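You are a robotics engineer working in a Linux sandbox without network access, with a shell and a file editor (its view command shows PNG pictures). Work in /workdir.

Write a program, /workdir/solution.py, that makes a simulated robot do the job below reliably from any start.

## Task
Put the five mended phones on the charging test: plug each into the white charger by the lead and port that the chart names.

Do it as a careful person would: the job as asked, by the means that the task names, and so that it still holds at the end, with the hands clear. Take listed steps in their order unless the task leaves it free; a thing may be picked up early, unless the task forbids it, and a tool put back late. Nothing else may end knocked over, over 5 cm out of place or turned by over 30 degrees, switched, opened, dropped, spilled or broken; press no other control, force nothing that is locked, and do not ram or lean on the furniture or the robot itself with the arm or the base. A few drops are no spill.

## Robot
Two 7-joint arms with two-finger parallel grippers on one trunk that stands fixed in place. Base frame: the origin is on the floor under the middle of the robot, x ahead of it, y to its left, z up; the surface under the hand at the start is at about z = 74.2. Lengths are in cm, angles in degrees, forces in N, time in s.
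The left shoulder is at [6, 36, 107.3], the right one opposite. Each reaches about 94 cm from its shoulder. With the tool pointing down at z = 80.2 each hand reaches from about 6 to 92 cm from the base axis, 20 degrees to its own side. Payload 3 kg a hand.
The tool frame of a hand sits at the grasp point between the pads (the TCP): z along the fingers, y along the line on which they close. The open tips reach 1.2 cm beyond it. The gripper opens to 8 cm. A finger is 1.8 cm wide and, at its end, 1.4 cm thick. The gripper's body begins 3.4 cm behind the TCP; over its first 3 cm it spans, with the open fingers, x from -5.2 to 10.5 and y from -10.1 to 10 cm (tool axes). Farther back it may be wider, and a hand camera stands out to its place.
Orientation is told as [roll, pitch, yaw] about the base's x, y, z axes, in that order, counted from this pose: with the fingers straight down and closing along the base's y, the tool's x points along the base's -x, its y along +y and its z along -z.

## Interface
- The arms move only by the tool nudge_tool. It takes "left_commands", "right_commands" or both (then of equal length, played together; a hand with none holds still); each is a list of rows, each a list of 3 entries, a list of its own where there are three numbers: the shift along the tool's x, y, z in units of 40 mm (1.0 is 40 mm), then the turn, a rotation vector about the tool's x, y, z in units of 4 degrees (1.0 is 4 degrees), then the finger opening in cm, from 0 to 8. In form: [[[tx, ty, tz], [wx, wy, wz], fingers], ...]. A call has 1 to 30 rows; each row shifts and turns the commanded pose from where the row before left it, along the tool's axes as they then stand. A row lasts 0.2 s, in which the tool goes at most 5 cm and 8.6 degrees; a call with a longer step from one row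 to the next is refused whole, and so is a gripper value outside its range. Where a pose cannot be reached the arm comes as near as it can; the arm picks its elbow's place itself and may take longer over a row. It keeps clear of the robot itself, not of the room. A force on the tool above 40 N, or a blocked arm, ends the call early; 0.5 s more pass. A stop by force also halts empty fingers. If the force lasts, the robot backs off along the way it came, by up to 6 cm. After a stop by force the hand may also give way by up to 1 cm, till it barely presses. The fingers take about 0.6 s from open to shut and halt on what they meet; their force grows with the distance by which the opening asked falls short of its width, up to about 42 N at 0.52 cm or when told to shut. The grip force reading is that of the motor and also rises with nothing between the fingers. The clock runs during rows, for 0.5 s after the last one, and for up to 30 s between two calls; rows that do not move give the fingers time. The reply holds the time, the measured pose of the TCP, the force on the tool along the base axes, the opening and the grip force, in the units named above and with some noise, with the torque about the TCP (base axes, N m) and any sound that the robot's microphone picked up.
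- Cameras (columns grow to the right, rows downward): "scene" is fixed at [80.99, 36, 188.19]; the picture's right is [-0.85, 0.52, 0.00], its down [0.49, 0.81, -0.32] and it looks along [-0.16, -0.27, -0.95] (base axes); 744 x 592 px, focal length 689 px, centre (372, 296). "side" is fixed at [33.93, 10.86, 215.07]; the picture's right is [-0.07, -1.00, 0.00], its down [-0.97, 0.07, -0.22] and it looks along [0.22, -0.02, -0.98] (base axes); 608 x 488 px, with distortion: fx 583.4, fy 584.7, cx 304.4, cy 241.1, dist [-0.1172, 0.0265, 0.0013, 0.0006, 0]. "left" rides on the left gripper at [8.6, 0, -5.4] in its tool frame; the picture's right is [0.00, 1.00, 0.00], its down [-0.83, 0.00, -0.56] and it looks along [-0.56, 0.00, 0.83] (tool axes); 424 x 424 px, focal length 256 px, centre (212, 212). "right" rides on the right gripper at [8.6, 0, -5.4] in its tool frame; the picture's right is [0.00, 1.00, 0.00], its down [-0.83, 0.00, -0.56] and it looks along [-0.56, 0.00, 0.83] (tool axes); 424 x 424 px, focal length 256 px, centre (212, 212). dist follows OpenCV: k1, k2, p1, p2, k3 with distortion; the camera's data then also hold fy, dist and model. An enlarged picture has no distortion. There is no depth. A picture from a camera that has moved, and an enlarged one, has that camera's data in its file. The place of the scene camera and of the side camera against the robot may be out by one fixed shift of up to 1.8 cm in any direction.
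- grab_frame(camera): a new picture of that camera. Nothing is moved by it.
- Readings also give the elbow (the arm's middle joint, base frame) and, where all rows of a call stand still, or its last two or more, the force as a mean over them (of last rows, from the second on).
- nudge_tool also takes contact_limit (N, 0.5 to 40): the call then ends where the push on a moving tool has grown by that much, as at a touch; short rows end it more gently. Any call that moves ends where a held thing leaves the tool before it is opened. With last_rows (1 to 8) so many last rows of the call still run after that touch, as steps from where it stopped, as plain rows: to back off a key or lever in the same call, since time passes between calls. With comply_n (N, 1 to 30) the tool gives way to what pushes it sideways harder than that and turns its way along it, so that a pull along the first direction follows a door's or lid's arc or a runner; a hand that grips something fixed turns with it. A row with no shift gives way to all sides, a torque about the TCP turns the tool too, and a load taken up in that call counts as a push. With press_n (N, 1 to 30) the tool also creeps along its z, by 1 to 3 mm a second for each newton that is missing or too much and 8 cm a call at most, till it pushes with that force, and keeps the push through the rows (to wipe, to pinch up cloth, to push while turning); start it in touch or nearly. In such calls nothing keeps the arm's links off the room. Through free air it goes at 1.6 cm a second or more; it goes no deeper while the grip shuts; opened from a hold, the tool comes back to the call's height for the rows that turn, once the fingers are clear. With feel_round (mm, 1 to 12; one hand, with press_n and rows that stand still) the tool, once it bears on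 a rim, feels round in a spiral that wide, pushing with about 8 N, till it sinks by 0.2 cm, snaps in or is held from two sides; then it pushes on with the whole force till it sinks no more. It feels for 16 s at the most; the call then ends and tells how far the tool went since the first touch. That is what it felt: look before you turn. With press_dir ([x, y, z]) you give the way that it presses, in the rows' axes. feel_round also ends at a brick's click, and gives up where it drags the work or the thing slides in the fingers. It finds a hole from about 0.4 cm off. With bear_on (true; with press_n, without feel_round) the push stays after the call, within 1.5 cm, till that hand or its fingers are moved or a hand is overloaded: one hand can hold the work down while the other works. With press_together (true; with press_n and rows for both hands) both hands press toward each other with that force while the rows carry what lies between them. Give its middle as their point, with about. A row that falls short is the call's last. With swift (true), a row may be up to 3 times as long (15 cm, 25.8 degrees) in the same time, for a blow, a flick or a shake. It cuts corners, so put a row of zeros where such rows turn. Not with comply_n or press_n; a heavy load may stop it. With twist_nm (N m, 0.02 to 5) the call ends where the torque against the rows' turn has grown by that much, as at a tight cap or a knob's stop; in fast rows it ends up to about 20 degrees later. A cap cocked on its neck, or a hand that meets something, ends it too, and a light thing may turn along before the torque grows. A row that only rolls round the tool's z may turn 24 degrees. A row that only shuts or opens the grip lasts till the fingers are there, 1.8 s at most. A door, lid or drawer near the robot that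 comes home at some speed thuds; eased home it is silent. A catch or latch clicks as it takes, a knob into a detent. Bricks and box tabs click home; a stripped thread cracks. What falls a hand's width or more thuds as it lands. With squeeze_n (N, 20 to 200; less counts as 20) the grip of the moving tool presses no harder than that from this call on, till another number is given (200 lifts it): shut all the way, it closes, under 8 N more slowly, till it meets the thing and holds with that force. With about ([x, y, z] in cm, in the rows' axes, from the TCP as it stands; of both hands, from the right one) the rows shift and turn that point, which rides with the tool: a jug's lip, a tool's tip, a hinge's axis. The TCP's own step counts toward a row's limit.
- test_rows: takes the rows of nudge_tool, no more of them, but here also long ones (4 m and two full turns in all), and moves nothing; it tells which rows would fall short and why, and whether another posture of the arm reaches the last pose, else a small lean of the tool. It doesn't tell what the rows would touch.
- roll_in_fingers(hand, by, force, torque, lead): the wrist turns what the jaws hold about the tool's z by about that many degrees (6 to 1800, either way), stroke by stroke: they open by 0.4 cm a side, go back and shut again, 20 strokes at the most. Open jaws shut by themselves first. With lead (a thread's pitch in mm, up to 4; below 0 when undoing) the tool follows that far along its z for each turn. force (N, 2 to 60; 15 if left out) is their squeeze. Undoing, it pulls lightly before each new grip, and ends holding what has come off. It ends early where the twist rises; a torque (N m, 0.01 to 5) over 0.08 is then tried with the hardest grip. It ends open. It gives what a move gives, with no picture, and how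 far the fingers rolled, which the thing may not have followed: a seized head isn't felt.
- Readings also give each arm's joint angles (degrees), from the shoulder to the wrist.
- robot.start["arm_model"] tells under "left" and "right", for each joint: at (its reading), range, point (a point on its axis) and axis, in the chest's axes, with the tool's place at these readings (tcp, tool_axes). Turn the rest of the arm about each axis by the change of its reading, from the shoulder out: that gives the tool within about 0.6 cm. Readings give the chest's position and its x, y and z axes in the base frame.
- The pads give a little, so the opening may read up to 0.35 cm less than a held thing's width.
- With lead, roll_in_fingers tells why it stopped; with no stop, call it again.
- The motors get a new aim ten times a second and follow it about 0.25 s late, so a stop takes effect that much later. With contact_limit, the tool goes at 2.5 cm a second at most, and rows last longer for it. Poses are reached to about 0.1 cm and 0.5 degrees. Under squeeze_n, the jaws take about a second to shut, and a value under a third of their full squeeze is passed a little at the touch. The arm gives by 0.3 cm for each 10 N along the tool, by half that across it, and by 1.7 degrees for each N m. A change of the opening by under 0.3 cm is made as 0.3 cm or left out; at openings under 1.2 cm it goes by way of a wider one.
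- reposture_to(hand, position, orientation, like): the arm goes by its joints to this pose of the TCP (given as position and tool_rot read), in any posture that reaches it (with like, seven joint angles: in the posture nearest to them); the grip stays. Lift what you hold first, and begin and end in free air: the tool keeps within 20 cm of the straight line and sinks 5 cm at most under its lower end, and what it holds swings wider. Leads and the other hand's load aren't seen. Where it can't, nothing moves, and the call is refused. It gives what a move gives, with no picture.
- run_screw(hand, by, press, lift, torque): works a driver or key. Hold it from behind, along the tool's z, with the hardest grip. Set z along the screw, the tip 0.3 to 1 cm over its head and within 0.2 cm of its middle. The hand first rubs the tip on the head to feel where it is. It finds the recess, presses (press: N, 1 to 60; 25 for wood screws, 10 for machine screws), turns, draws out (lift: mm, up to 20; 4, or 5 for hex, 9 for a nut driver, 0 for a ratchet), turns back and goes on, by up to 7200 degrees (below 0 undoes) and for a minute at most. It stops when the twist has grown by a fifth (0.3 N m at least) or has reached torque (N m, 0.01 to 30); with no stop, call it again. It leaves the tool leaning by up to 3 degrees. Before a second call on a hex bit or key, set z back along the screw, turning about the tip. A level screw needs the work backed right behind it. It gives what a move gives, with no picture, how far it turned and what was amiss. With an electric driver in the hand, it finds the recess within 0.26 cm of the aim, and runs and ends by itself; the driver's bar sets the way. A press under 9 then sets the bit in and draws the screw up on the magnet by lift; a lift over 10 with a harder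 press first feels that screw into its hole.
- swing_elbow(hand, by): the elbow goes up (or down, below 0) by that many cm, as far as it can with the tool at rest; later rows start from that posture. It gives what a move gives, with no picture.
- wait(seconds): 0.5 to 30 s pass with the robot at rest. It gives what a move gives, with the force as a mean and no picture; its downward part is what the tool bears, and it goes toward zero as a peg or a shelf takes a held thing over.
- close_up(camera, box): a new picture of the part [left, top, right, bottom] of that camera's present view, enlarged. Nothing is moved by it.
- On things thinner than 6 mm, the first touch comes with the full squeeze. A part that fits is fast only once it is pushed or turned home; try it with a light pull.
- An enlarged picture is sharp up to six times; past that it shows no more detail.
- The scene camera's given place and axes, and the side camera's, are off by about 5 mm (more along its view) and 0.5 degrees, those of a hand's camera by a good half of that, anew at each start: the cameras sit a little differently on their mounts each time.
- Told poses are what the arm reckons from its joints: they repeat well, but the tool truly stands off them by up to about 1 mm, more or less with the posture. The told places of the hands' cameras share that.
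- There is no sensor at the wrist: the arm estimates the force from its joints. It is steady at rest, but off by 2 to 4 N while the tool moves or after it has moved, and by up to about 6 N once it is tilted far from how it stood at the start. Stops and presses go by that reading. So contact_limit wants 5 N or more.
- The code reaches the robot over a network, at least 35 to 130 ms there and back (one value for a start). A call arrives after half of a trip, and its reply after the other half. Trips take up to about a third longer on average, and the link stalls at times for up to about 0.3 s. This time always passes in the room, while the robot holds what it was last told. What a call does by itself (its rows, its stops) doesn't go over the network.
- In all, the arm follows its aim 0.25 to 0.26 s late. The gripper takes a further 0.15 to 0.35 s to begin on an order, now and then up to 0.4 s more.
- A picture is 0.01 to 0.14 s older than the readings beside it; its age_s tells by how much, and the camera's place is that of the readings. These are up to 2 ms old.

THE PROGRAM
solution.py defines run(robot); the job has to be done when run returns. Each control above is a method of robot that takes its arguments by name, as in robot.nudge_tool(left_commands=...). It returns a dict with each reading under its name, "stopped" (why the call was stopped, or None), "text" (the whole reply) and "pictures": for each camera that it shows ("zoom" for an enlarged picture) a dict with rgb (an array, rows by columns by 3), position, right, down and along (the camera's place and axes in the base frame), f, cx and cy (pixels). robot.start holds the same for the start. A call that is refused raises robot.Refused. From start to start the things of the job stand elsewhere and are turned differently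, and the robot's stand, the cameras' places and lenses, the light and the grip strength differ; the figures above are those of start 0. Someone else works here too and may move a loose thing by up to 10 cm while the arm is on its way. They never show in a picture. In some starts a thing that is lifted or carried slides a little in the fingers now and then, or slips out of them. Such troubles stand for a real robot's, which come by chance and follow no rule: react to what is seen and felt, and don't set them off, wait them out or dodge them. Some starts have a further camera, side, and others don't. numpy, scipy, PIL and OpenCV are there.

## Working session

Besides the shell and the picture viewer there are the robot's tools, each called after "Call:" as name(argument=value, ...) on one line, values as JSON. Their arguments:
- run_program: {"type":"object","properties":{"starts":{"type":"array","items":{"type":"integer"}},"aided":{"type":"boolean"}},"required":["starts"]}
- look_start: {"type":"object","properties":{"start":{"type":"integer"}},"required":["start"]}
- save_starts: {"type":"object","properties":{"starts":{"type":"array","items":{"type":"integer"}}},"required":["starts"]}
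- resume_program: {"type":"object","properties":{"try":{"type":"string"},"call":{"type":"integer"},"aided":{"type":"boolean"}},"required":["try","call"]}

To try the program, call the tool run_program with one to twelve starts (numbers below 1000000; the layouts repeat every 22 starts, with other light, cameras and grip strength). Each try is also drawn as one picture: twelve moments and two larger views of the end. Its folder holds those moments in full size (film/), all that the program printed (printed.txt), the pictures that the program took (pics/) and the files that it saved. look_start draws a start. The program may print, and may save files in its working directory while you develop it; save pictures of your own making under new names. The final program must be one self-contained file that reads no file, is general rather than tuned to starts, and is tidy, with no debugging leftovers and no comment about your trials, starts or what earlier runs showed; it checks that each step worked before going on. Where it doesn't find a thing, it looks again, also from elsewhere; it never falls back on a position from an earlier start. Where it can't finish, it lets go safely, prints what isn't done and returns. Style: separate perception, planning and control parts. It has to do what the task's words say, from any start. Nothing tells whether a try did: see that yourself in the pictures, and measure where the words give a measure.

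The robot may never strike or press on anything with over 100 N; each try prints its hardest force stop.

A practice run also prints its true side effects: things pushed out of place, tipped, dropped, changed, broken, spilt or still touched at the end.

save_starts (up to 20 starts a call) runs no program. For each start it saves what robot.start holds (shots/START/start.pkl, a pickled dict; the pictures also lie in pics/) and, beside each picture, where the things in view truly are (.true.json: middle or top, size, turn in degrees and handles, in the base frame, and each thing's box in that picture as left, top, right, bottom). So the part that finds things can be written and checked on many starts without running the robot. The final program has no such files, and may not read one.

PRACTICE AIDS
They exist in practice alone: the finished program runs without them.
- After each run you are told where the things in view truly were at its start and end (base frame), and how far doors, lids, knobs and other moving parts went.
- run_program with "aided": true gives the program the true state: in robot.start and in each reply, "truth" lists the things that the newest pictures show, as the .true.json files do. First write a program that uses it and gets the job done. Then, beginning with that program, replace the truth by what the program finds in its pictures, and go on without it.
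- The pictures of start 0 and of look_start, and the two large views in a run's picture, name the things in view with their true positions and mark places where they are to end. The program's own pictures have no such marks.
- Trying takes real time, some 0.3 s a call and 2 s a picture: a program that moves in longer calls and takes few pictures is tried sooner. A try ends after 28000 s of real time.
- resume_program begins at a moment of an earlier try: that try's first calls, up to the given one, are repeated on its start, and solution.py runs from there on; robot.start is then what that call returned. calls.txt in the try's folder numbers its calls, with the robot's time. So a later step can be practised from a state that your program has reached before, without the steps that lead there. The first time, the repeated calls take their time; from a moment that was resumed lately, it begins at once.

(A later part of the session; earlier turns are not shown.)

```bash
cd /workdir; cat src/a_head.py src/f_plan.py
```

```text
"""Plug the five mended phones into the test charger as the chart says.

The program reads the chart, puts the large plug of every lead into its port of the
charger and then the other plug into its phone, and checks all ten at the end.  A plug
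that the hand cannot get at is first laid somewhere better.

Lengths are in cm, angles in degrees, and places are in the base frame.
"""
import re
from dataclasses import dataclass, field, replace
from functools import cached_property
from itertools import combinations, product

import cv2
import numpy as np
from scipy import optimize
from scipy.spatial import cKDTree
from scipy.spatial.transform import Rotation

HANDS = ("left", "right")
LEADS = 5

# Sizes of the equipment.
MAT_Z = 74.2
MAT_THICKNESS = 0.2
CORD_THICKNESS = 0.35
CORD_LENGTH = 30.0
CORD_STEP = 0.5
STRAIN_RELIEF = 1.0
PHONE_TOP = MAT_Z + 6.3
PHONE_PORT_Z = MAT_Z + 5.85
CHARGER_TOP = MAT_Z + 4.1
CHARGER_PORT_Z = MAT_Z + 2.12
PHONE_THICKNESS = 0.9

# Outlines, measured from the phones' front ends: far side, near side, half the length.
RACK = (-16.0, 0.2, 19.6)
CHARGER = (1.4, 5.7, 9.3)


@dataclass(frozen=True)
class PlugKind:
    """The moulded body of a plug, the metal that stands out of it, and the ports for it."""
    name: str
    length: float
    width: float
    height: float
    metal: float
    ports: tuple


LARGE = PlugKind("large", 2.4, 1.6, 0.8, 0.9, ((1.32, 0.56),))
SMALL = PlugKind("small", 2.1, 1.2, 0.7, 0.65, ((0.82, 0.29), (0.95, 0.355)))
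KINDS = (LARGE, SMALL)


def other_end(kind):
    return SMALL if kind is LARGE else LARGE


class Trouble(Exception):
    """A step did not work out."""


def heading_vector(heading):
    """The level unit vector, or vectors, with that heading."""
    angle = np.radians(heading)
    return np.stack([np.cos(angle), np.sin(angle)], axis=-1)


def heading_of(vector):
    return float(np.degrees(np.arctan2(vector[1], vector[0])))


def wrap(angle):
    return (angle + 180.0) % 360.0 - 180.0


def ramp(value, low, high):
    """Rises from 0 at low to 1 at high."""
    return np.clip((value - low) / (high - low), 0, 1)


def lift(xy, z):
    """Points of the plane, put at a height."""
    xy = np.asarray(xy, float)[..., :2]
    return np.concatenate([xy, np.broadcast_to(z, xy.shape[:-1])[..., None]], axis=-1)


def placed(local, xy, heading):
    """Level (ahead, left) offsets, set down at places with headings: places by offsets by 2."""
    ahead, left = (heading_vector(heading + turn)[..., None, :] for turn in (0, 90))
    return np.asarray(xy)[..., None, :2] + local[:, :1] * ahead + local[:, 1:2] * left


def tool_axes(pitch, yaw, roll=0.0):
    """The tool's x, y and z, as columns, for an orientation as the robot tells it."""
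    turn = Rotation.from_euler("xyz", [roll, pitch, yaw], degrees=True)
    return turn.as_matrix() @ np.diag([-1.0, 1.0, -1.0])


def grid(*ranges):
    """All combinations of the given values, one to a row."""
    return np.stack(np.meshgrid(*ranges, indexing="ij"), axis=-1).reshape(-1, len(ranges))


def span(half, step):
    count = int(round(half / step))
    return np.arange(-count, count + 1) * step


def distances(points, others):
    """How far each point is from the nearest of the others; endless if there are none."""
    return cKDTree(others).query(points)[0]


def climb(score, start, stages):
    """Search ever finer grids round the best point; a stage lists (half, step) per axis."""
    best, value = np.asarray(start, float), -np.inf
    for stage in stages:
        trials = best + grid(*(span(half, step) for half, step in stage))
        values = score(trials)
        best, value = trials[np.argmax(values)], float(np.max(values))
    return best, value


# ========================================================================== planning

GRASP_PITCH = -15.0
CORD_OPENING = 1.4
FINGER_THICKNESS = 1.45
STAGE = 5.0
HANGING_Z = MAT_Z + CORD_LENGTH + 4.5


@dataclass(frozen=True)
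class Pose:
    """A pose of the TCP; a negative pitch tilts the fingers the way that the yaw points."""
    position: np.ndarray
    pitch: float
    yaw: float

    @property
    def axes(self):
        return tool_axes(self.pitch, self.yaw)

    @property
    def along(self):
        pitch = np.radians(self.pitch)
        return lift(-np.sin(pitch) * heading_vector(self.yaw), -np.cos(pitch))

    def moved(self, ahead=0.0, left=0.0, up=0.0):
        """Shifted level along and across its own yaw, and upward."""
        shift = ahead * heading_vector(self.yaw) + left * heading_vector(self.yaw + 90)
        return replace(self, position=self.position + lift(shift, up))

    def toward(self, heading, distance):
        return replace(self, position=self.position + lift(distance * heading_vector(heading), 0))

    def at(self, z):
        return replace(self, position=lift(self.position, z))


REST = {"left": Pose(np.array([32.0, 37.0, 138.0]), 0.0, 0.0),
        "right": Pose(np.array([32.0, -45.0, 138.0]), 0.0, 0.0)}


def touch_height(pitch):
    """How far above a surface the TCP is when the finger tips touch it."""
    return 1.2 * np.cos(np.radians(pitch)) + 0.9 * abs(np.sin(np.radians(pitch)))


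def hold_of(kind):
    """Where the middle of a plug's body lies from the TCP, ahead and up, when held to plug in."""
    return 1.62 - kind.length / 2, kind.height / 2 - touch_height(GRASP_PITCH) - 0.06


def plug_grasp(kind, middle, heading):
    """The pose that holds a level plug, whose body has that middle, for plugging in."""
    ahead, up = hold_of(kind)
    return Pose(np.asarray(middle), GRASP_PITCH, heading).moved(-ahead, up=-up)


def seated_grasp(kind, port, heading):
    return plug_grasp(kind, port, heading).moved(-kind.length / 2)


@dataclass(frozen=True)
class Grip:
    """How the hand stands to what it takes: its pitch, its turn, and how far back the TCP is."""
    pitch: float
    turn: float
    back: float

    def pose(self, xy, heading):
        return Pose(lift(xy, MAT_Z + touch_height(self.pitch)), self.pitch, heading + self.turn).moved(-self.back)


CARRYING_GRIPS = [Grip(pitch, turn, -1.2 * np.sin(np.radians(pitch)))
                  for turn in (0.0, 180.0) for pitch in (GRASP_PITCH, 0.0)]


def plugging_grip(kind):
    return Grip(GRASP_PITCH, 0.0, hold_of(kind)[0])


class Reach:
    """What each arm can get to, with its wrist's turn kept between the stops."""

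    def __init__(self, start):
        models = start["arm_model"]
        self.shoulders = {hand: np.add(start["chest position"], models[hand]["point"][0]) for hand in HANDS}
        self.senses = {hand: np.sign(np.array(models[hand]["axis"])[[0, -1], 2]) for hand in HANDS}
        self.stops = {hand: self.senses[hand][1] * np.array(models[hand]["range"][-1]) for hand in HANDS}

    def wrist(self, hand, pose):
        return pose.position - 20.7 * pose.along - self.shoulders[hand]

    def twist(self, hand, pose):
        """How far the wrist is turned from the middle of its range, and the yaw of that middle."""
        wrist = self.wrist(hand, pose)
        middle = np.degrees(np.arctan2(wrist[..., 1], wrist[..., 0])) + self.stops[hand].mean()
        return wrap(pose.yaw - middle), middle

    def yaw(self, hand, pose):
        """The pose's yaw, counted so that the wrist passes no stop between any two of them."""
        return sum(self.twist(hand, pose))

    def margin(self, hand, pose):
        """Room to spare in cm, with 4 degrees at the wrist counted as one; below 0 out of reach."""
        wrist, along = self.wrist(hand, pose), pose.along
        depth = np.sum(wrist * along, axis=-1)
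        across = np.linalg.norm(wrist - depth[..., None] * along, axis=-1)
        turn = np.ptp(self.stops[hand]) / 2 - np.abs(self.twist(hand, pose)[0])
        resting = REST[HANDS[1 - HANDS.index(hand)]].position
        apart = np.linalg.norm(self.shoulders[hand] + wrist - resting, axis=-1)
        return np.minimum.reduce([71.9 - np.hypot(depth, across - 8.8), turn / 4, apart - 30])

    def upright(self, hand, pose):
        """Joint angles near to those that reach a pose with the elbow on top."""
        bearing = heading_of(self.wrist(hand, pose))
        first, last = self.senses[hand] * (bearing, self.yaw(hand, pose) - bearing)
        return [float(first), 10.0, 0.0, 100.0, 0.0, 70.0, float(last)]

    def best_hand(self, pose, liked=None):
        return max(HANDS, key=lambda hand: min(self.margin(hand, pose), 6) + (hand == liked))


def box_points(xs, ys, zs):
    return grid(*(np.linspace(a, b, int(abs(b - a) / 1.5) + 2) for a, b in (xs, ys, zs)))


HAND_POINTS = np.vstack([
    box_points((-0.9, 0.9), (-2.7, 2.7), (1.2, 0)),
    box_points((-1.3, 1.3), (-3.9, 3.9), (-1.5, -3.4)),
    box_points((-1.9, 1.9), (-10.2, 10.2), (-3.4, -4.5)),
    box_points((-3.2, 3.2), (-10.2, 10.2), (-5.5, -7)),
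    box_points((-5.2, -2.5), (-1.7, 1.7), (-3.8, -6.5)),
    box_points((6.8, 11.8), (-2.2, 2.2), (-3.8, -6.5)),
    grid(np.array([-9, 9]), np.array([-9, 9]), np.array([-21])),
])


def obstacles(station, leads):
    """The boxes that the hand must not meet, with the feet, the chart, the wall and the next bench."""
    boxes = fixed_boxes(station, leads)
    boxes += [(far, near, right - 2, left + 2, MAT_Z + 0.8) for far, near, right, left, _ in boxes[:2]]
    boxes += [(-99, RACK[0] + 3, -99, 99, 150), (-99, 99, 52, 99, 150), (-99, 23, -99, -38, MAT_Z + 3.5)]
    for out, aside in station.local([phone.front for phone in station.phones]):
        boxes.append((0, out, aside - 3.2, aside + 3.2, PHONE_TOP))
    return boxes


def loop_boxes(station, leads):
    """The boxes in which the cords of these leads hang once both of their ends are plugged in."""
    boxes = []
    for lead in leads:
        right, left = sorted(station.local(lead.port(kind, station))[1] for kind in KINDS)
        spread = max(1, 4 - (left - right) / 2)
        boxes += [(0, near, right - spread, left + spread, MAT_Z + height)
                  for near, height in ((9, 6.3), (13, 4.8), (21, 2.8))]
    return boxes


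def hand_fits(station, boxes, pose):
    points = pose.position + HAND_POINTS @ pose.axes.T
    out, aside = station.local(points).T[:, :, None]
    far, near, right, left, top = np.reshape(boxes, (-1, 5)).T
    beside = np.maximum.reduce([far - out, out - near, right - aside, aside - left]) > 0.6
    return np.all(beside | (points[:, 2:] > top + 0.35))


def finger_room(scene, lead, xy, heading, width, opening):
    """How far the cords and plugs round a grasp keep from the patch that the fingers sweep."""
    axes = np.column_stack([heading_vector(heading), heading_vector(heading + 90)])
    own, others = (np.abs((points - xy) @ axes) for points in (scene.clutter[lead], scene.others(lead)))
    points = np.vstack([own[own[:, 1] > width / 2 + 0.65], others])
    return np.max(points - (1.0, opening / 2 + FINGER_THICKNESS), axis=1).min(initial=9)


def crowding(room):
    return 28 * ramp(room, 0.1, -0.4) + 2 * ramp(room, 1.0, 0.1)


@dataclass
class Step:
    """Take a lead at xy and plug it in, or lay it down at goal.

    by_cord is how far behind the plug it is taken; way has the poses that lay the rest of it.
    """
    cost: float
    lead: Lead
    kind: PlugKind
    hand: str
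    grip: Grip
    xy: np.ndarray
    heading: float
    by_cord: float = 0.0
    goal: Pose = None
    way: tuple = ()

    @property
    def grasp(self):
        return self.grip.pose(self.xy, self.heading)


def cheapest(steps):
    return min(filter(None, steps), key=lambda step: step.cost, default=None)


class Planner:
    """Chooses the next step, and steers round what has gone wrong before.

    Leads that lie on top, or before the charger, come first. A finished lead hangs in a loop
    that a hand could catch in, so all small plugs are laid clear of the loops before the first.
    """

    EASY = 8.0
    HOPELESS = 99.0

    def __init__(self, reach):
        self.reach = reach
        self.tried, self.failed = [], []

    def choose(self, scene, station, leads, kind, busy_hand):
        """The best step for the loose plugs of one kind, or None."""
        self.scene, self.station, self.leads, self.busy_hand = scene, station, leads, busy_hand
        self.boxes = obstacles(station, leads)
        self.loops = loop_boxes(station, [lead for lead in leads if SMALL in lead.plugged])
        loose = [lead for lead in leads if kind not in lead.plugged]
        direct = {lead: cheapest(self.plug_ins(lead, kind)) for lead in loose}
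        awkward = [lead for lead in loose if not self.is_ready(direct[lead])]
        steps = [cheapest(self.shifts(lead, kind)) for lead in awkward]
        for lead, step in direct.items():
            too_soon = kind is SMALL and any(other is not lead for other in awkward)
            steps.append(step and replace(step, cost=step.cost + 35 * too_soon))
        steps = [self.with_lane(step) for step in steps if step]
        return cheapest(replace(step, cost=step.cost + self.rank(step.lead, kind)) for step in steps)

    def note(self, step, worked):
        self.tried.append((step.lead, step.kind, step.goal is None))
        if not worked:
            self.failed.append(step.xy)

    def is_ready(self, step):
        if step is None or step.cost > self.EASY:
            return False
        return step.kind is LARGE or self.beyond_loops(step.xy) > 0

    def beyond_loops(self, xy):
        out, aside = np.moveaxis(self.station.local(xy), -1, 0)
        return np.hypot(out - 5, 0.85 * aside) - 17.5

    def rank(self, lead, kind):
        """What it costs to deal with this lead before the others."""
        away = distances(self.station.place(15.0, 0.0), self.scene.cords[lead, kind][:, :2])
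        return 5 * self.scene.burden(lead, kind) + (18 * ramp(away, 3, 16) if kind is LARGE else 0)

    def priced(self, step):
        tries = self.tried.count((step.lead, step.kind, step.goal is None))
        failures = sum(np.linalg.norm(xy - step.xy) < 1.5 for xy in self.failed)
        in_loop = not hand_fits(self.station, self.loops, step.grasp)
        extra = 3 * tries + 12 * failures + in_loop * (10 if step.goal else 3) + 0.4 * (step.hand != self.busy_hand)
        return replace(step, cost=step.cost + extra)

    def plugging_hands(self, lead, kind):
        seated = seated_grasp(kind, lead.port(kind, self.station), self.station.heading)
        margins = {hand: self.reach.margin(hand, seated) for hand in HANDS}
        return [hand for hand in HANDS if margins[hand] >= min(2.5, max(margins.values()))]

    def allowed(self, hand, pose):
        return (min(self.reach.margin(hand, pose), self.reach.margin(hand, pose.moved(up=8))) > 1
                and hand_fits(self.station, self.boxes, pose))

    def plug_grasps(self, lead, kind, hands, grips):
        plug = self.scene.plugs.get((lead, kind))
        if plug is None:
            return []
        room = finger_room(self.scene, lead, plug.xy, plug.heading, kind.width, kind.width + 0.8)
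        cost = crowding(room) + 10 * ramp(plug.score, 0.7, 0.5)
        steps = [Step(cost, lead, kind, hand, grip, plug.xy, plug.heading) for hand, grip in product(hands, grips)]
        return [step for step in steps if self.allowed(step.hand, step.grasp)]

    def cord_grasps(self, lead, kind):
        cord, steps = self.scene.cords[lead, kind], []
        for index in range(2, len(cord) - 2, 2):
            piece, xy, length = cord[index - 2:index + 3], cord[index, :2], cord[index, 4]
            if 1.9 < length < 22 and piece[:, 3].min() > 0.25:
                heading = heading_of(heading_vector(piece[:, 2]).sum(axis=0))
                room = finger_room(self.scene, lead, xy, heading, CORD_THICKNESS, CORD_OPENING)
                steps += [Step(2 + 0.7 * length + crowding(room), lead, kind, hand, grip, xy, heading, length)
                          for hand, grip in product(HANDS, CARRYING_GRIPS)]
        return [step for step in steps if self.allowed(step.hand, step.grasp)]

    def plug_ins(self, lead, kind):
        steps = self.plug_grasps(lead, kind, self.plugging_hands(lead, kind), [plugging_grip(kind)])
        return [self.priced(step) for step in steps]

    def shifts(self, lead, kind):
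        spots, cost = self.spots(lead, kind)
        steps = self.plug_grasps(lead, kind, HANDS, CARRYING_GRIPS) + self.cord_grasps(lead, kind)
        return [self.priced(step) for step in (self.with_goal(step, spots, cost) for step in steps) if step]

    def spot_cost(self, lead, kind, xy, heading):
        """How poor each place and heading would be for taking that plug up again."""
        body = placed(grid(span(2, 1), np.zeros(1)), xy, heading)
        room = distances(body, self.scene.others(lead)).min(axis=1)
        reach = np.max([self.reach.margin(hand, plugging_grip(kind).pose(xy, heading))
                        for hand in self.plugging_hands(lead, kind)], axis=0)
        out, aside = self.station.local(xy).T
        cost = 14 * ramp(room, 3.4, 0.8) + 4 * ramp(room, 7, 3.4) + 6 * ramp(reach, 8, 2)
        if kind is SMALL:
            phone = self.station.local(lead.port(SMALL, self.station))[1]
            cost += 12 * ramp(self.beyond_loops(xy), 5, 1) + 0.15 * np.abs(aside - 1.4 * phone)
        return cost + self.HOPELESS * ((out > 38) | (out < 11) | (np.abs(aside) > 31))

    def covering(self, lead, *corners):
        """How much it would hinder if this lead's cord lay along each line through the corners."""
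        line = np.concatenate([np.linspace(a, b, 12, axis=1) for a, b in zip(corners, corners[1:])], axis=1)
        plugs = [plug.xy for (owner, _), plug in self.scene.plugs.items() if owner is not lead]
        waiting = [self.scene.clutter[other] for other in self.leads if other is not lead and not other.plugged]
        passing, crossing = (distances(line, np.vstack([np.empty((0, 2)), *points])).min(axis=1)
                             for points in (plugs, waiting))
        return 9 * ramp(passing, 5, 2) + 3 * ramp(crossing, 2.5, 1)

    def spots(self, lead, kind):
        """Rows of (x, y, heading) where a plug could be laid, and how poor each is."""
        station, scene = self.station, self.scene
        out, aside, turn = grid(np.arange(14.0, 38, 1.5), span(30, 1.5), span(80, 40)).T
        xy, heading = station.place(out, aside), station.heading + turn
        cost = self.spot_cost(lead, kind, xy, heading)
        if (lead, kind) in scene.plugs:
            cost += 6 * ramp(np.linalg.norm(xy - scene.plugs[lead, kind].xy, axis=1), 4, 2)
        if kind is LARGE:
            cost += 0.3 * np.abs(out - 15) + 0.05 * np.abs(aside) + np.abs(turn) / 30
        else:
            start = np.broadcast_to(lead.anchor(LARGE, station)[:2], xy.shape)
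            cost += self.covering(lead, start, xy - 5 * heading_vector(heading))
            cost += 1.5 * (turn * lead.side(station) < 0)
        return np.column_stack([xy, heading]), cost

    def with_goal(self, step, spots, cost):
        """The step that lays what is grasped down so that the plug comes to the best spot."""
        kind, heading = step.kind, spots[:, 2]
        behind = step.by_cord + STRAIN_RELIEF + kind.length / 2 if step.by_cord else 0
        xy = spots[:, :2] - behind * heading_vector(heading)
        goals = step.grip.pose(xy, heading)
        turn = np.abs(self.reach.yaw(step.hand, goals) - self.reach.yaw(step.hand, step.grasp))
        cost = cost + 0.006 * turn + 6 * (turn > 200) + step.grip.turn / 360
        cost += self.HOPELESS * ((self.reach.margin(step.hand, goals) < 3) | (self.station.local(xy)[:, 0] > 40))
        if other_end(kind) in step.lead.plugged:
            bend = xy - (3 if step.by_cord else 5) * heading_vector(heading)
            stretch = np.linalg.norm(bend - step.lead.anchor(other_end(kind), self.station)[:2], axis=1)
            cost += self.HOPELESS * (stretch + step.by_cord > CORD_LENGTH - 5.5)
        for index in np.argsort(cost)[:8]:
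            goal = step.grip.pose(xy[index], heading[index])
            if cost[index] < self.HOPELESS and hand_fits(self.station, self.boxes + self.loops, goal):
                return replace(step, cost=step.cost + self.EASY + cost[index], goal=goal)
        return None



    def with_lane(self, step):
        """The step with a way down that lays the hanging lead out, its small plug in the open."""
        lead, station, turn = step.lead, self.station, step.grip.turn
        if step.by_cord or lead.plugged:
            return step
        end = step.goal or seated_grasp(LARGE, lead.socket, station.heading).moved(-STAGE)
        tail = end.toward(end.yaw - turn, -2.6 + STAGE * (step.goal is None)).position[:2]
        swing, bend = grid(span(70, 7), np.arange(20.0, 111, 10)).T
        inward = end.yaw - turn + swing
        landing = inward - lead.side(station) * bend
        apex = tail - CORD_LENGTH / 2 * heading_vector(inward)
        spot = apex - (CORD_LENGTH / 2 + 2) * heading_vector(landing)
        cost = self.spot_cost(lead, SMALL, spot, landing + 180) * (0.3 if step.goal else 1)
        cost += self.covering(lead, np.broadcast_to(tail, apex.shape), apex, spot)
        cost += np.abs(swing) / 25 + np.abs(bend - 80) / 30 + self.HOPELESS * (station.local(spot)[:, 0] > 42)
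        top = Pose(lift(spot + 3.5 * heading_vector(landing), HANGING_Z + 1.5), end.pitch, landing + turn)
        middle = Pose(lift(apex, (HANGING_Z + end.position[2]) / 2), end.pitch, (landing + inward) / 2 + turn)
        for pose in (top, middle):
            unwound = np.abs(self.reach.yaw(step.hand, pose) - self.reach.yaw(step.hand, end)) > 180
            cost += self.HOPELESS * (unwound | (self.reach.margin(step.hand, pose) < 1.5))
        best = np.argmin(cost)
        way = tuple(Pose(pose.position[best], pose.pitch, pose.yaw[best]) for pose in (top, middle))
        return replace(step, cost=step.cost + 0.5 * min(cost[best], 30), way=way * int(cost[best] < self.HOPELESS))
```

```bash
cd /workdir; cat src/g_control.py
```

```text
# =========================================================================== control

TRAVEL_Z = PHONE_TOP + 5.0
CLEAR_Z = PHONE_TOP + 14.0


class Arms:
    """Moves the hands; one works while the other rests."""

    def __init__(self, robot):
        self.robot, self.state = robot, robot.start
        self.reach = Reach(robot.start)
        self.fingers = {hand: 8.0 for hand in HANDS}
        self.hand = HANDS[0]
        self.heard = set()

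    def reading(self, name):
        return self.state[f"{self.hand}_{name}"]

    def pose(self):
        _, pitch, yaw = self.reading("tool_rot")
        return Pose(np.array(self.reading("position"), float), pitch, yaw)

    def still(self, count):
        return [[[0, 0, 0], [0, 0, 0], self.fingers[self.hand]]] * count

    def rows(self, targets, stride):
        """Rows that lead from the present pose through the targets, a stride at a time."""
        last = self.pose()
        position, axes = last.position, tool_axes(last.pitch, last.yaw, self.reading("tool_rot")[0])
        rows = []
        for target in targets:
            start, end = (np.array([*pose.position, pose.pitch, self.reach.yaw(self.hand, pose)])
                          for pose in (last, target))
            count = max(np.linalg.norm((end - start)[:3]) / stride, np.linalg.norm((end - start)[3:]) / 7.5, 1)
            for point in np.linspace(start, end, int(np.ceil(count)) + 1)[1:]:
                new_axes = tool_axes(*point[3:])
                shift = (point[:3] - position) @ axes
                turn = Rotation.from_matrix(axes.T @ new_axes).as_rotvec(degrees=True)
                rows.append([(shift / 4).tolist(), (turn / 4).tolist(), self.fingers[self.hand]])
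                position, axes = point[:3], new_axes
            last = target
        return rows

    def play(self, rows, **options):
        """Play rows on the working hand; gives why they were stopped, or None."""
        for first in range(0, len(rows), 30):
            self.state = self.robot.nudge_tool(**{f"{self.hand}_commands": rows[first:first + 30]}, **options)
            self.heard.update(*(re.findall(r"\w+", line) for line in re.findall("heard:.*", self.state["text"])))
            if self.state["stopped"]:
                return self.state["stopped"]
        return None

    def go(self, *targets, stride=4.0, **options):
        stopped = self.play(self.rows(targets, stride) + self.still(1), **options)
        if stopped:
            raise Trouble(f"a move was stopped: {stopped}")
        pose, target = self.pose(), targets[-1]
        if np.linalg.norm(pose.position - target.position) > 0.7 or abs(wrap(pose.yaw - target.yaw)) > 4:
            raise Trouble("the hand fell short of a pose")

    def settle(self, target):
        for _ in range(2):
            if np.linalg.norm(self.pose().position - target.position) > 0.05:
                self.go(target)

    def travel(self, target):
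        """Go to a pose in free air, above everything on the table."""
        here = self.pose()
        rise = [here.at(TRAVEL_Z)] if here.position[2] < TRAVEL_Z - 0.5 else []
        drop = [target.at(TRAVEL_Z)] if target.position[2] < TRAVEL_Z - 0.5 else []
        self.go(*rise, *drop, target)

    def swing_to(self, target):
        """Go to a high pose by the joints, so that the elbow comes back on top, clear of the walls."""
        if self.pose().position[2] < CLEAR_Z - 0.5:
            self.go(self.pose().at(CLEAR_Z))
        try:
            self.state = self.robot.reposture_to(hand=self.hand, position=target.position.tolist(),
                                                 orientation=[0.0, float(target.pitch), float(wrap(target.yaw))],
                                                 like=self.reach.upright(self.hand, target))
        except self.robot.Refused:
            self.go(target)

    def rest(self):
        if np.linalg.norm(self.pose().position - REST[self.hand].position) > 1:
            self.swing_to(REST[self.hand])

    def use(self, hand):
        if hand != self.hand:
            self.rest()
            self.hand = hand

    def grip(self, opening):
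        """Open or shut the fingers at rest; gives the opening that they come to."""
        self.fingers[self.hand] = opening
        self.play(self.still(4))
        return self.reading("opening")

    def touch_down(self, pose):
        """Sink onto the table under a pose; gives how far above the mat the tips touched."""
        level = MAT_Z + touch_height(pose.pitch)
        for _ in range(3):
            before = self.pose().position[2]
            if not self.play(self.rows([pose.at(level - MAT_THICKNESS - 0.5)], 0.11), contact_limit=7):
                break
            if not level + 0.12 < self.pose().position[2] < before - 0.08:
                break
        return self.pose().position[2] - level

    def press(self, heading, force, search):
        """Push level along a heading, feeling round for a way in; gives whether it found one."""
        way = lift(heading_vector(heading), 0) @ self.pose().axes
        return "sank" in (self.play(self.still(5), press_n=force, press_dir=way.tolist(), feel_round=search) or "")


class Eyes:
    """Takes pictures with the working hand's camera, corrected for its mount and its colour cast."""

    def __init__(self, arms):
        self.arms, self.robot = arms, arms.robot
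        self.lenses = {hand: View.of(arms.robot.start["pictures"][hand]) for hand in HANDS}
        self.places = {hand: CAMERA_PLACE for hand in HANDS}
        self.whites = {hand: np.ones(3) for hand in HANDS}

    def take(self, box=None):
        hand = self.arms.hand
        if box is None:
            view = View.of(self.robot.grab_frame(camera=hand)["pictures"][hand])
        else:
            view = View.of(self.robot.close_up(camera=hand, box=[int(edge) for edge in box])["pictures"]["zoom"])
        shift = (self.places[hand] - CAMERA_PLACE) @ CAMERA_AXES.T @ view.axes
        return replace(view, rgb=(view.rgb / self.whites[hand]).astype(np.float32), position=view.position + shift)

    def calibrate(self, opening):
        hand, size = self.arms.hand, len(self.lenses[self.arms.hand].rgb)
        self.whites[hand] = self.whites[hand] * white_of(self.take().rgb)
        self.places[hand] = find_camera_place(self.take(np.array([1, 2, 3, 4]) * size / 4), opening)

    def detailed(self, parts):
        """The whole view, put together from parts by parts enlarged pictures."""
        whole = self.take()
        side = -(-len(whole.rgb) // parts)
        starts = np.round(np.linspace(0, len(whole.rgb) - side, parts))
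        return View.joined(whole, [self.take([x, y, x + side, y + side]) for y, x in grid(starts, starts)])

    def close(self, point, radius):
        """An enlarged picture of what lies within a radius of a point."""
        pose, lens = self.arms.pose(), self.lenses[self.arms.hand]
        local = (point - pose.position) @ pose.axes
        middle = in_tool_frame(lens, self.places[self.arms.hand]).pixels(local)
        half = int(np.clip(radius * lens.focal / np.linalg.norm(local - CAMERA_PLACE), 36, 200))
        x, y = np.clip(middle, half, len(lens.rgb) - half).astype(int)
        return self.take([x - half, y - half, x + half, y + half])

    def held(self, kind):
        """An enlarged picture of the plug between the fingers, in the tool's frame."""
        ahead, up = hold_of(kind)
        view = self.close(self.arms.pose().moved(ahead, up=up).position, 1.9)
        return in_tool_frame(view, self.places[self.arms.hand])


def first_that_works(attempt, options):
    """The result of the first option that gives no trouble."""
    trouble = Trouble("there is no way to try")
    for option in options:
        try:
            return attempt(option)
        except Trouble as error:
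            trouble = error
    raise trouble


class Job:
    """The whole job, step by step."""

    ROUNDS = 60
    PUSH = 25.0
    SNAG = 8.0
    LOOSE = 0.2

    def __init__(self, robot):
        self.arms = Arms(robot)
        self.eyes = Eyes(self.arms)
        self.reach = self.arms.reach
        self.planner = Planner(self.reach)
        self.station, self.leads = None, []
        self.taken_from = None

    # Looking round

    def look_from(self, pose, parts, fingers):
        self.arms.use(self.reach.best_hand(pose, self.arms.hand))
        self.arms.swing_to(pose)
        self.arms.grip(fingers)
        return self.eyes.detailed(parts)

    def over_station(self, out, aside, height, pitch):
        return Pose(lift(self.station.place(out, aside), MAT_Z + height), pitch, self.station.heading)

    def calibrate(self, hand):
        def attempt(option):
            opening, pitch = option
            self.arms.travel(Pose(REST[hand].position * (1.1, 0.8, 0), pitch, 0.0).at(MAT_Z + 28))
            self.eyes.calibrate(self.arms.grip(opening))

        self.arms.use(hand)
        first_that_works(attempt, [(3.6, 10.0), (2.4, 25.0), (3.0, -10.0)])

    def find_phones(self):
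        places = [(52, 6, 112), (45, 0, 112), (58, 12, 110), (50, -10, 114), (50, 22, 114), (38, 6, 116)]
        poses = [Pose(np.array(place, float), -5.0, 0.0) for place in places]
        return first_that_works(lambda pose: find_station(self.look_from(pose, 2, 8.0)), poses)

    def read_orders(self):
        def attempt(places):
            near, far = (self.over_station(*place) for place in places)
            glyphs, sockets = find_charger_numbers(self.look_from(near, 2, 8.0), self.station)
            return match_chart(read_chart(self.look_from(far, 2, 8.0)), self.station, glyphs, sockets)

        charger = [(12, 0, 22, 0), (15, 4, 26, 0), (10, -4, 20, -5)]
        chart = [(15, 0, 30, -35), (13, 6, 30, -38), (13, -6, 30, -38), (20, 0, 34, -32)]
        return first_that_works(attempt, zip(charger * 4, chart * 3))

    def next_step(self, kind):
        """Look the table over, from elsewhere too while a plug is missing, and choose a step."""
        options = []
        for out, aside in ((19.5, 0), (21, 17), (21, -17), (33, 0)):
            view = self.look_from(self.over_station(out, aside, 37, 22), 3, 0.0)
            scene = Scene(view, self.station, self.leads)
            step = self.planner.choose(scene, self.station, self.leads, kind, self.arms.hand)
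            missing = sum(kind not in lead.plugged and (lead, kind) not in scene.plugs for lead in self.leads)
            if step and not missing:
                return step
            options.append(step and replace(step, cost=step.cost + 30 * missing))
        return cheapest(options)

    # Taking and laying down

    def aim(self, step):
        """Look closely at what is to be grasped, and give the pose that grasps it."""
        hovers = [replace(step.grasp.moved(2, up=10), pitch=0.0), step.grasp.moved(up=10)]
        self.arms.travel(next((pose for pose in hovers if self.reach.margin(step.hand, pose) > 1), hovers[-1]))
        tinted = Tinted(self.eyes.close(lift(step.xy, MAT_Z + 0.4), 4.5), step.lead.colour)
        if step.by_cord:
            xy, heading, score = fit_cord(tinted, step.xy, step.heading)
        else:
            plug = fit_plug(tinted, step.kind, step.xy, MAT_Z, 0.8, step.heading, 12)
            xy, heading, score = plug.xy, plug.heading, plug.score
        if score < 0.4:
            raise Trouble("the lead is not where it was seen")
        return step.grip.pose(xy, heading)

    def take(self, step):
        arms = self.arms
        arms.use(step.hand)
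        arms.fingers[step.hand] = CORD_OPENING if step.by_cord else step.kind.width + 0.8
        grasp = self.aim(step)
        arms.go(grasp.at(TRAVEL_Z - 1), grasp.moved(up=3))
        arms.go(grasp.moved(up=0.9), stride=0.7, contact_limit=10)
        if arms.touch_down(grasp) > 0.22:
            raise Trouble("something lies under the fingers")
        arms.go(arms.pose().moved(up=0.02 if step.by_cord else 0.08))
        arms.grip(0.0)
        self.check_hold(step)
        self.taken_from = arms.pose()

    def check_hold(self, step):
        width = CORD_THICKNESS if step.by_cord else step.kind.width
        if not width - 0.3 < self.arms.reading("opening") < width - 0.02:
            raise Trouble(f"the fingers hold {self.arms.reading('opening')} cm, not {width} cm")

    def carry(self, step, *poses):
        """Take what is held through the poses, minding for snags."""
        self.arms.go(*poses, stride=0.9, contact_limit=self.SNAG)
        self.check_hold(step)

    def pick_up(self, step, height):
        """Lift what is held off the table; a lead that is to be laid out, till it hangs free."""
        here = self.arms.pose()
        from_under_rack = np.clip(8 - self.station.local(here.position)[0], 0, 4)
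        raised = here.toward(self.station.heading, -from_under_rack).moved(up=height)
        if not step.way:
            return self.carry(step, raised)
        top, middle = step.way
        self.carry(step, raised, raised.at(top.position[2] + 4))
        self.carry(step, top.moved(up=4))
        return self.carry(step, top, middle)

    def lay_down(self, pose):
        self.arms.play(self.arms.rows([pose.moved(up=0.6)], 0.5) + self.arms.still(1), contact_limit=self.SNAG)
        self.arms.play(self.arms.rows([pose.moved(up=0.12)], 0.12) + self.arms.still(1), contact_limit=self.SNAG)
        self.release(0.8)

    def release(self, room):
        self.taken_from = None
        self.arms.grip(max(self.arms.reading("opening") + room, CORD_OPENING))
        self.arms.go(self.arms.pose().moved(up=3), stride=1.0)
        self.arms.fingers[self.arms.hand] += 1.0

    def shift(self, step):
        """Lay a plug elsewhere; one that hangs from its cord lands first and is drawn straight."""
        height = 6.5 + min(step.by_cord, 3)
        self.pick_up(step, height)
        if step.way:
            self.carry(step, step.goal.moved(up=2))
        else:
            self.carry(step, step.goal.toward(step.goal.yaw - step.grip.turn, min(step.by_cord, 8)).moved(up=height))
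        self.lay_down(step.goal)

    # Plugging in

    def find_port(self, step, port, stage):
        """Bring the plug to the stage before its port, and see the port and the plug from there."""
        arms, kind, heading = self.arms, step.kind, self.station.heading
        inward = -1 if self.station.local(port)[1] > 0 else 1
        sides = [stage.moved(2, 6.5 * inward, 4), stage.moved(2, 3.5 * inward, 7), stage.moved(0, -6 * inward, 4)]

        def attempt(side):
            beside = []
            if side:
                self.carry(step, side)
                beside = [self.eyes.close(port, 3.0)]
            self.carry(step, stage.moved(-2, up=3))
            held = [self.eyes.held(kind)]
            self.carry(step, stage)
            held.append(self.eyes.held(kind))
            found, score = fit_port([self.eyes.close(port, 2.2), *beside], kind, port, heading)
            if score < 0.4:
                raise Trouble("the port does not show")
            return found, held

        return first_that_works(attempt, sides if kind is SMALL else [None, *sides[:1]])

    def measure(self, step, port):
        """See the port and the held plug; gives the port and the pose that seats the plug."""
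        kind, heading = step.kind, self.station.heading
        port, views = self.find_port(step, port, seated_grasp(kind, port, heading).moved(-STAGE))
        level, (ahead, up) = tool_axes(GRASP_PITCH, 0.0), hold_of(kind)
        held, nose_up, score = fit_held_plug(views, kind, np.array([ahead, 0, up]) @ level, level)
        if score < 0.3 or abs(nose_up) > 16:
            raise Trouble("the plug sits badly in the fingers")
        inside = Pose(port, GRASP_PITCH + nose_up, heading).moved(-kind.length / 2)
        return port, replace(inside, position=inside.position - inside.axes @ held)

    def seat(self, kind, seated, search):
        """Push the plug on till it snaps in and goes no farther; gives whether it did."""
        heading = self.station.heading
        for width in (search, 2, 2):
            sank = self.arms.press(heading, self.PUSH, width)
            short = (seated.position - self.arms.pose().position)[:2] @ heading_vector(heading)
            if sank and "snap" in self.arms.heard and short < 0.6:
                return True
            if "snap" not in self.arms.heard and not 0 < short < kind.metal - 0.25:
                break
        return "snap" in self.arms.heard

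    def plug_in(self, step):
        arms, kind = self.arms, step.kind
        port = step.lead.port(kind, self.station)
        self.pick_up(step, 9.0)
        if kind is SMALL:
            aside = np.mean([self.station.local(place)[1] for place in (port, step.xy)])
            self.carry(step, self.over_station(15, 0.7 * aside, 16, GRASP_PITCH))
        for search in (4, 6, 6):
            port, seated = self.measure(step, port)
            before = seated.moved(-kind.metal - 0.7)
            arms.heard.discard("snap")
            arms.go(arms.pose().moved(up=1.0), before.moved(-0.4, up=1.0), before.moved(-0.4), before, stride=1.0)
            arms.settle(before)
            if self.seat(kind, seated, search):
                step.lead.plugged[kind] = port
                self.release(0.72)
                return
            self.check_hold(step)
            arms.go(arms.pose().moved(-1.0), before.moved(-1.0), before.moved(-3, up=2), stride=0.5)
        raise Trouble("the plug does not go in")

    def push_home(self, lead, plug):
        """Grasp a plug that stands out of its port and push it the rest of the way."""
        arms, kind = self.arms, plug.kind
        grasp = plug_grasp(kind, lift(plug.xy, lead.plugged[kind][2]), self.station.heading)
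        arms.use(self.reach.best_hand(grasp, arms.hand))
        arms.fingers[arms.hand] = kind.width + 0.65
        arms.travel(grasp.moved(up=3))
        arms.go(grasp, stride=0.4, contact_limit=8)
        if abs(arms.grip(0.0) - kind.width) < 0.3:
            arms.press(self.station.heading, self.PUSH, 2)
        self.release(0.72)

    def inspect(self, lead, kind):
        """The plug at a port and how far it stands out, seen from the side; or None."""
        port, heading = lead.plugged[kind], self.station.heading
        middle = port - lift(heading_vector(heading), 0) * kind.length / 2
        hand = self.reach.best_hand(seated_grasp(kind, port, heading), self.arms.hand)
        side = -1 if hand == "left" else 1
        self.arms.use(hand)
        self.arms.fingers[hand] = 4.0
        for turn, pitch, ahead in ((90, -5, 2), (60, -15, 2), (30, -15, 1), (0, -15, 0), (0, -15, -3)):
            pose = Pose(middle, pitch, heading + side * turn).moved(ahead, up=11)
            if self.reach.margin(hand, pose) > 1:
                self.arms.travel(pose)
                seen = find_gap(self.eyes.close(middle, 5.0), self.station, lead, kind)
                if seen:
                    return seen
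        return None

    def check_plugs(self, kind):
        """Look at each plug of a kind in its port; gives whether all were found fully home."""
        sound = True
        leads = [lead for lead in self.leads if kind in lead.plugged]
        for lead in sorted(leads, key=lambda lead: -self.station.local(lead.plugged[kind])[1]):
            seen = self.inspect(lead, kind)
            if seen is None:
                del lead.plugged[kind]
            elif seen[1] > self.LOOSE:
                self.push_home(lead, seen[0])
            sound &= seen is not None and seen[1] <= self.LOOSE
        return sound

    # The order of the work

    def carry_out(self, step):
        try:
            self.take(step)
            if step.goal:
                self.shift(step)
            else:
                self.plug_in(step)
        except Trouble:
            self.planner.note(step, worked=False)
            raise
        self.planner.note(step, worked=True)

    def let_go(self):
        """Put whatever is still held back where it was taken from, and lift the hand."""
        arms, place = self.arms, self.taken_from
        if place and arms.reading("opening") > 0.05:
            here = arms.pose()
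            away = np.linalg.norm((here.position - place.position)[:2]) > 5
            over = [here.at(max(here.position[2], TRAVEL_Z)), place.at(TRAVEL_Z)] if away else []
            arms.play(arms.rows([*over, place.moved(up=0.3)], 0.5) + arms.still(1), contact_limit=self.SNAG)
        if place or arms.pose().position[2] < TRAVEL_Z - 1:
            self.taken_from = None
            arms.grip(max(arms.reading("opening") + 0.7, CORD_OPENING))
            arms.play(arms.rows([arms.pose().at(TRAVEL_Z)], 1.0))

    def loose_ends(self):
        return [(lead, kind) for kind in KINDS for lead in self.leads if kind not in lead.plugged]

    def work(self):
        """Gives whether all ten plugs were seen to be home at the end."""
        for hand in HANDS:
            self.calibrate(hand)
        self.station = self.find_phones()
        self.leads = self.read_orders()
        charger_checked, idle = False, 0
        for _ in range(self.ROUNDS):
            loose = self.loose_ends()
            try:
                if "pop" in self.arms.heard:
                    self.arms.heard.remove("pop")
                    for kind in KINDS:
                        self.check_plugs(kind)
                    continue
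                if not loose:
                    if self.check_plugs(SMALL) and self.check_plugs(LARGE):
                        return True
                    continue
                step = self.next_step(loose[0][1])
                idle = 0 if step else idle + 1
                if step and step.kind is SMALL and not step.goal and not charger_checked:
                    charger_checked = True
                    if not self.check_plugs(LARGE):
                        continue
                if step:
                    self.carry_out(step)
                elif idle == 2:
                    break
            except Trouble as trouble:
                print(f"Trying again: {trouble}")
                self.let_go()
        return False


def run(robot):
    job = Job(robot)
    try:
        done = job.work()
    except (Trouble, robot.Refused) as trouble:
        print(f"Stopped: {trouble}")
        done = False
        job.let_go()
    try:
        job.arms.rest()
    except Trouble as trouble:
        print(f"The hand did not get to its rest: {trouble}")
    if done:
        print("All five phones are plugged in as the chart says.")
    for lead, kind in job.loose_ends():
        print(f"Not done: the {kind.name} plug of the lead for phone {lead.phone + 1} from the left.")
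    if not done and not job.loose_ends():
        print("Not done: the plugs were not all seen to be home.")
```

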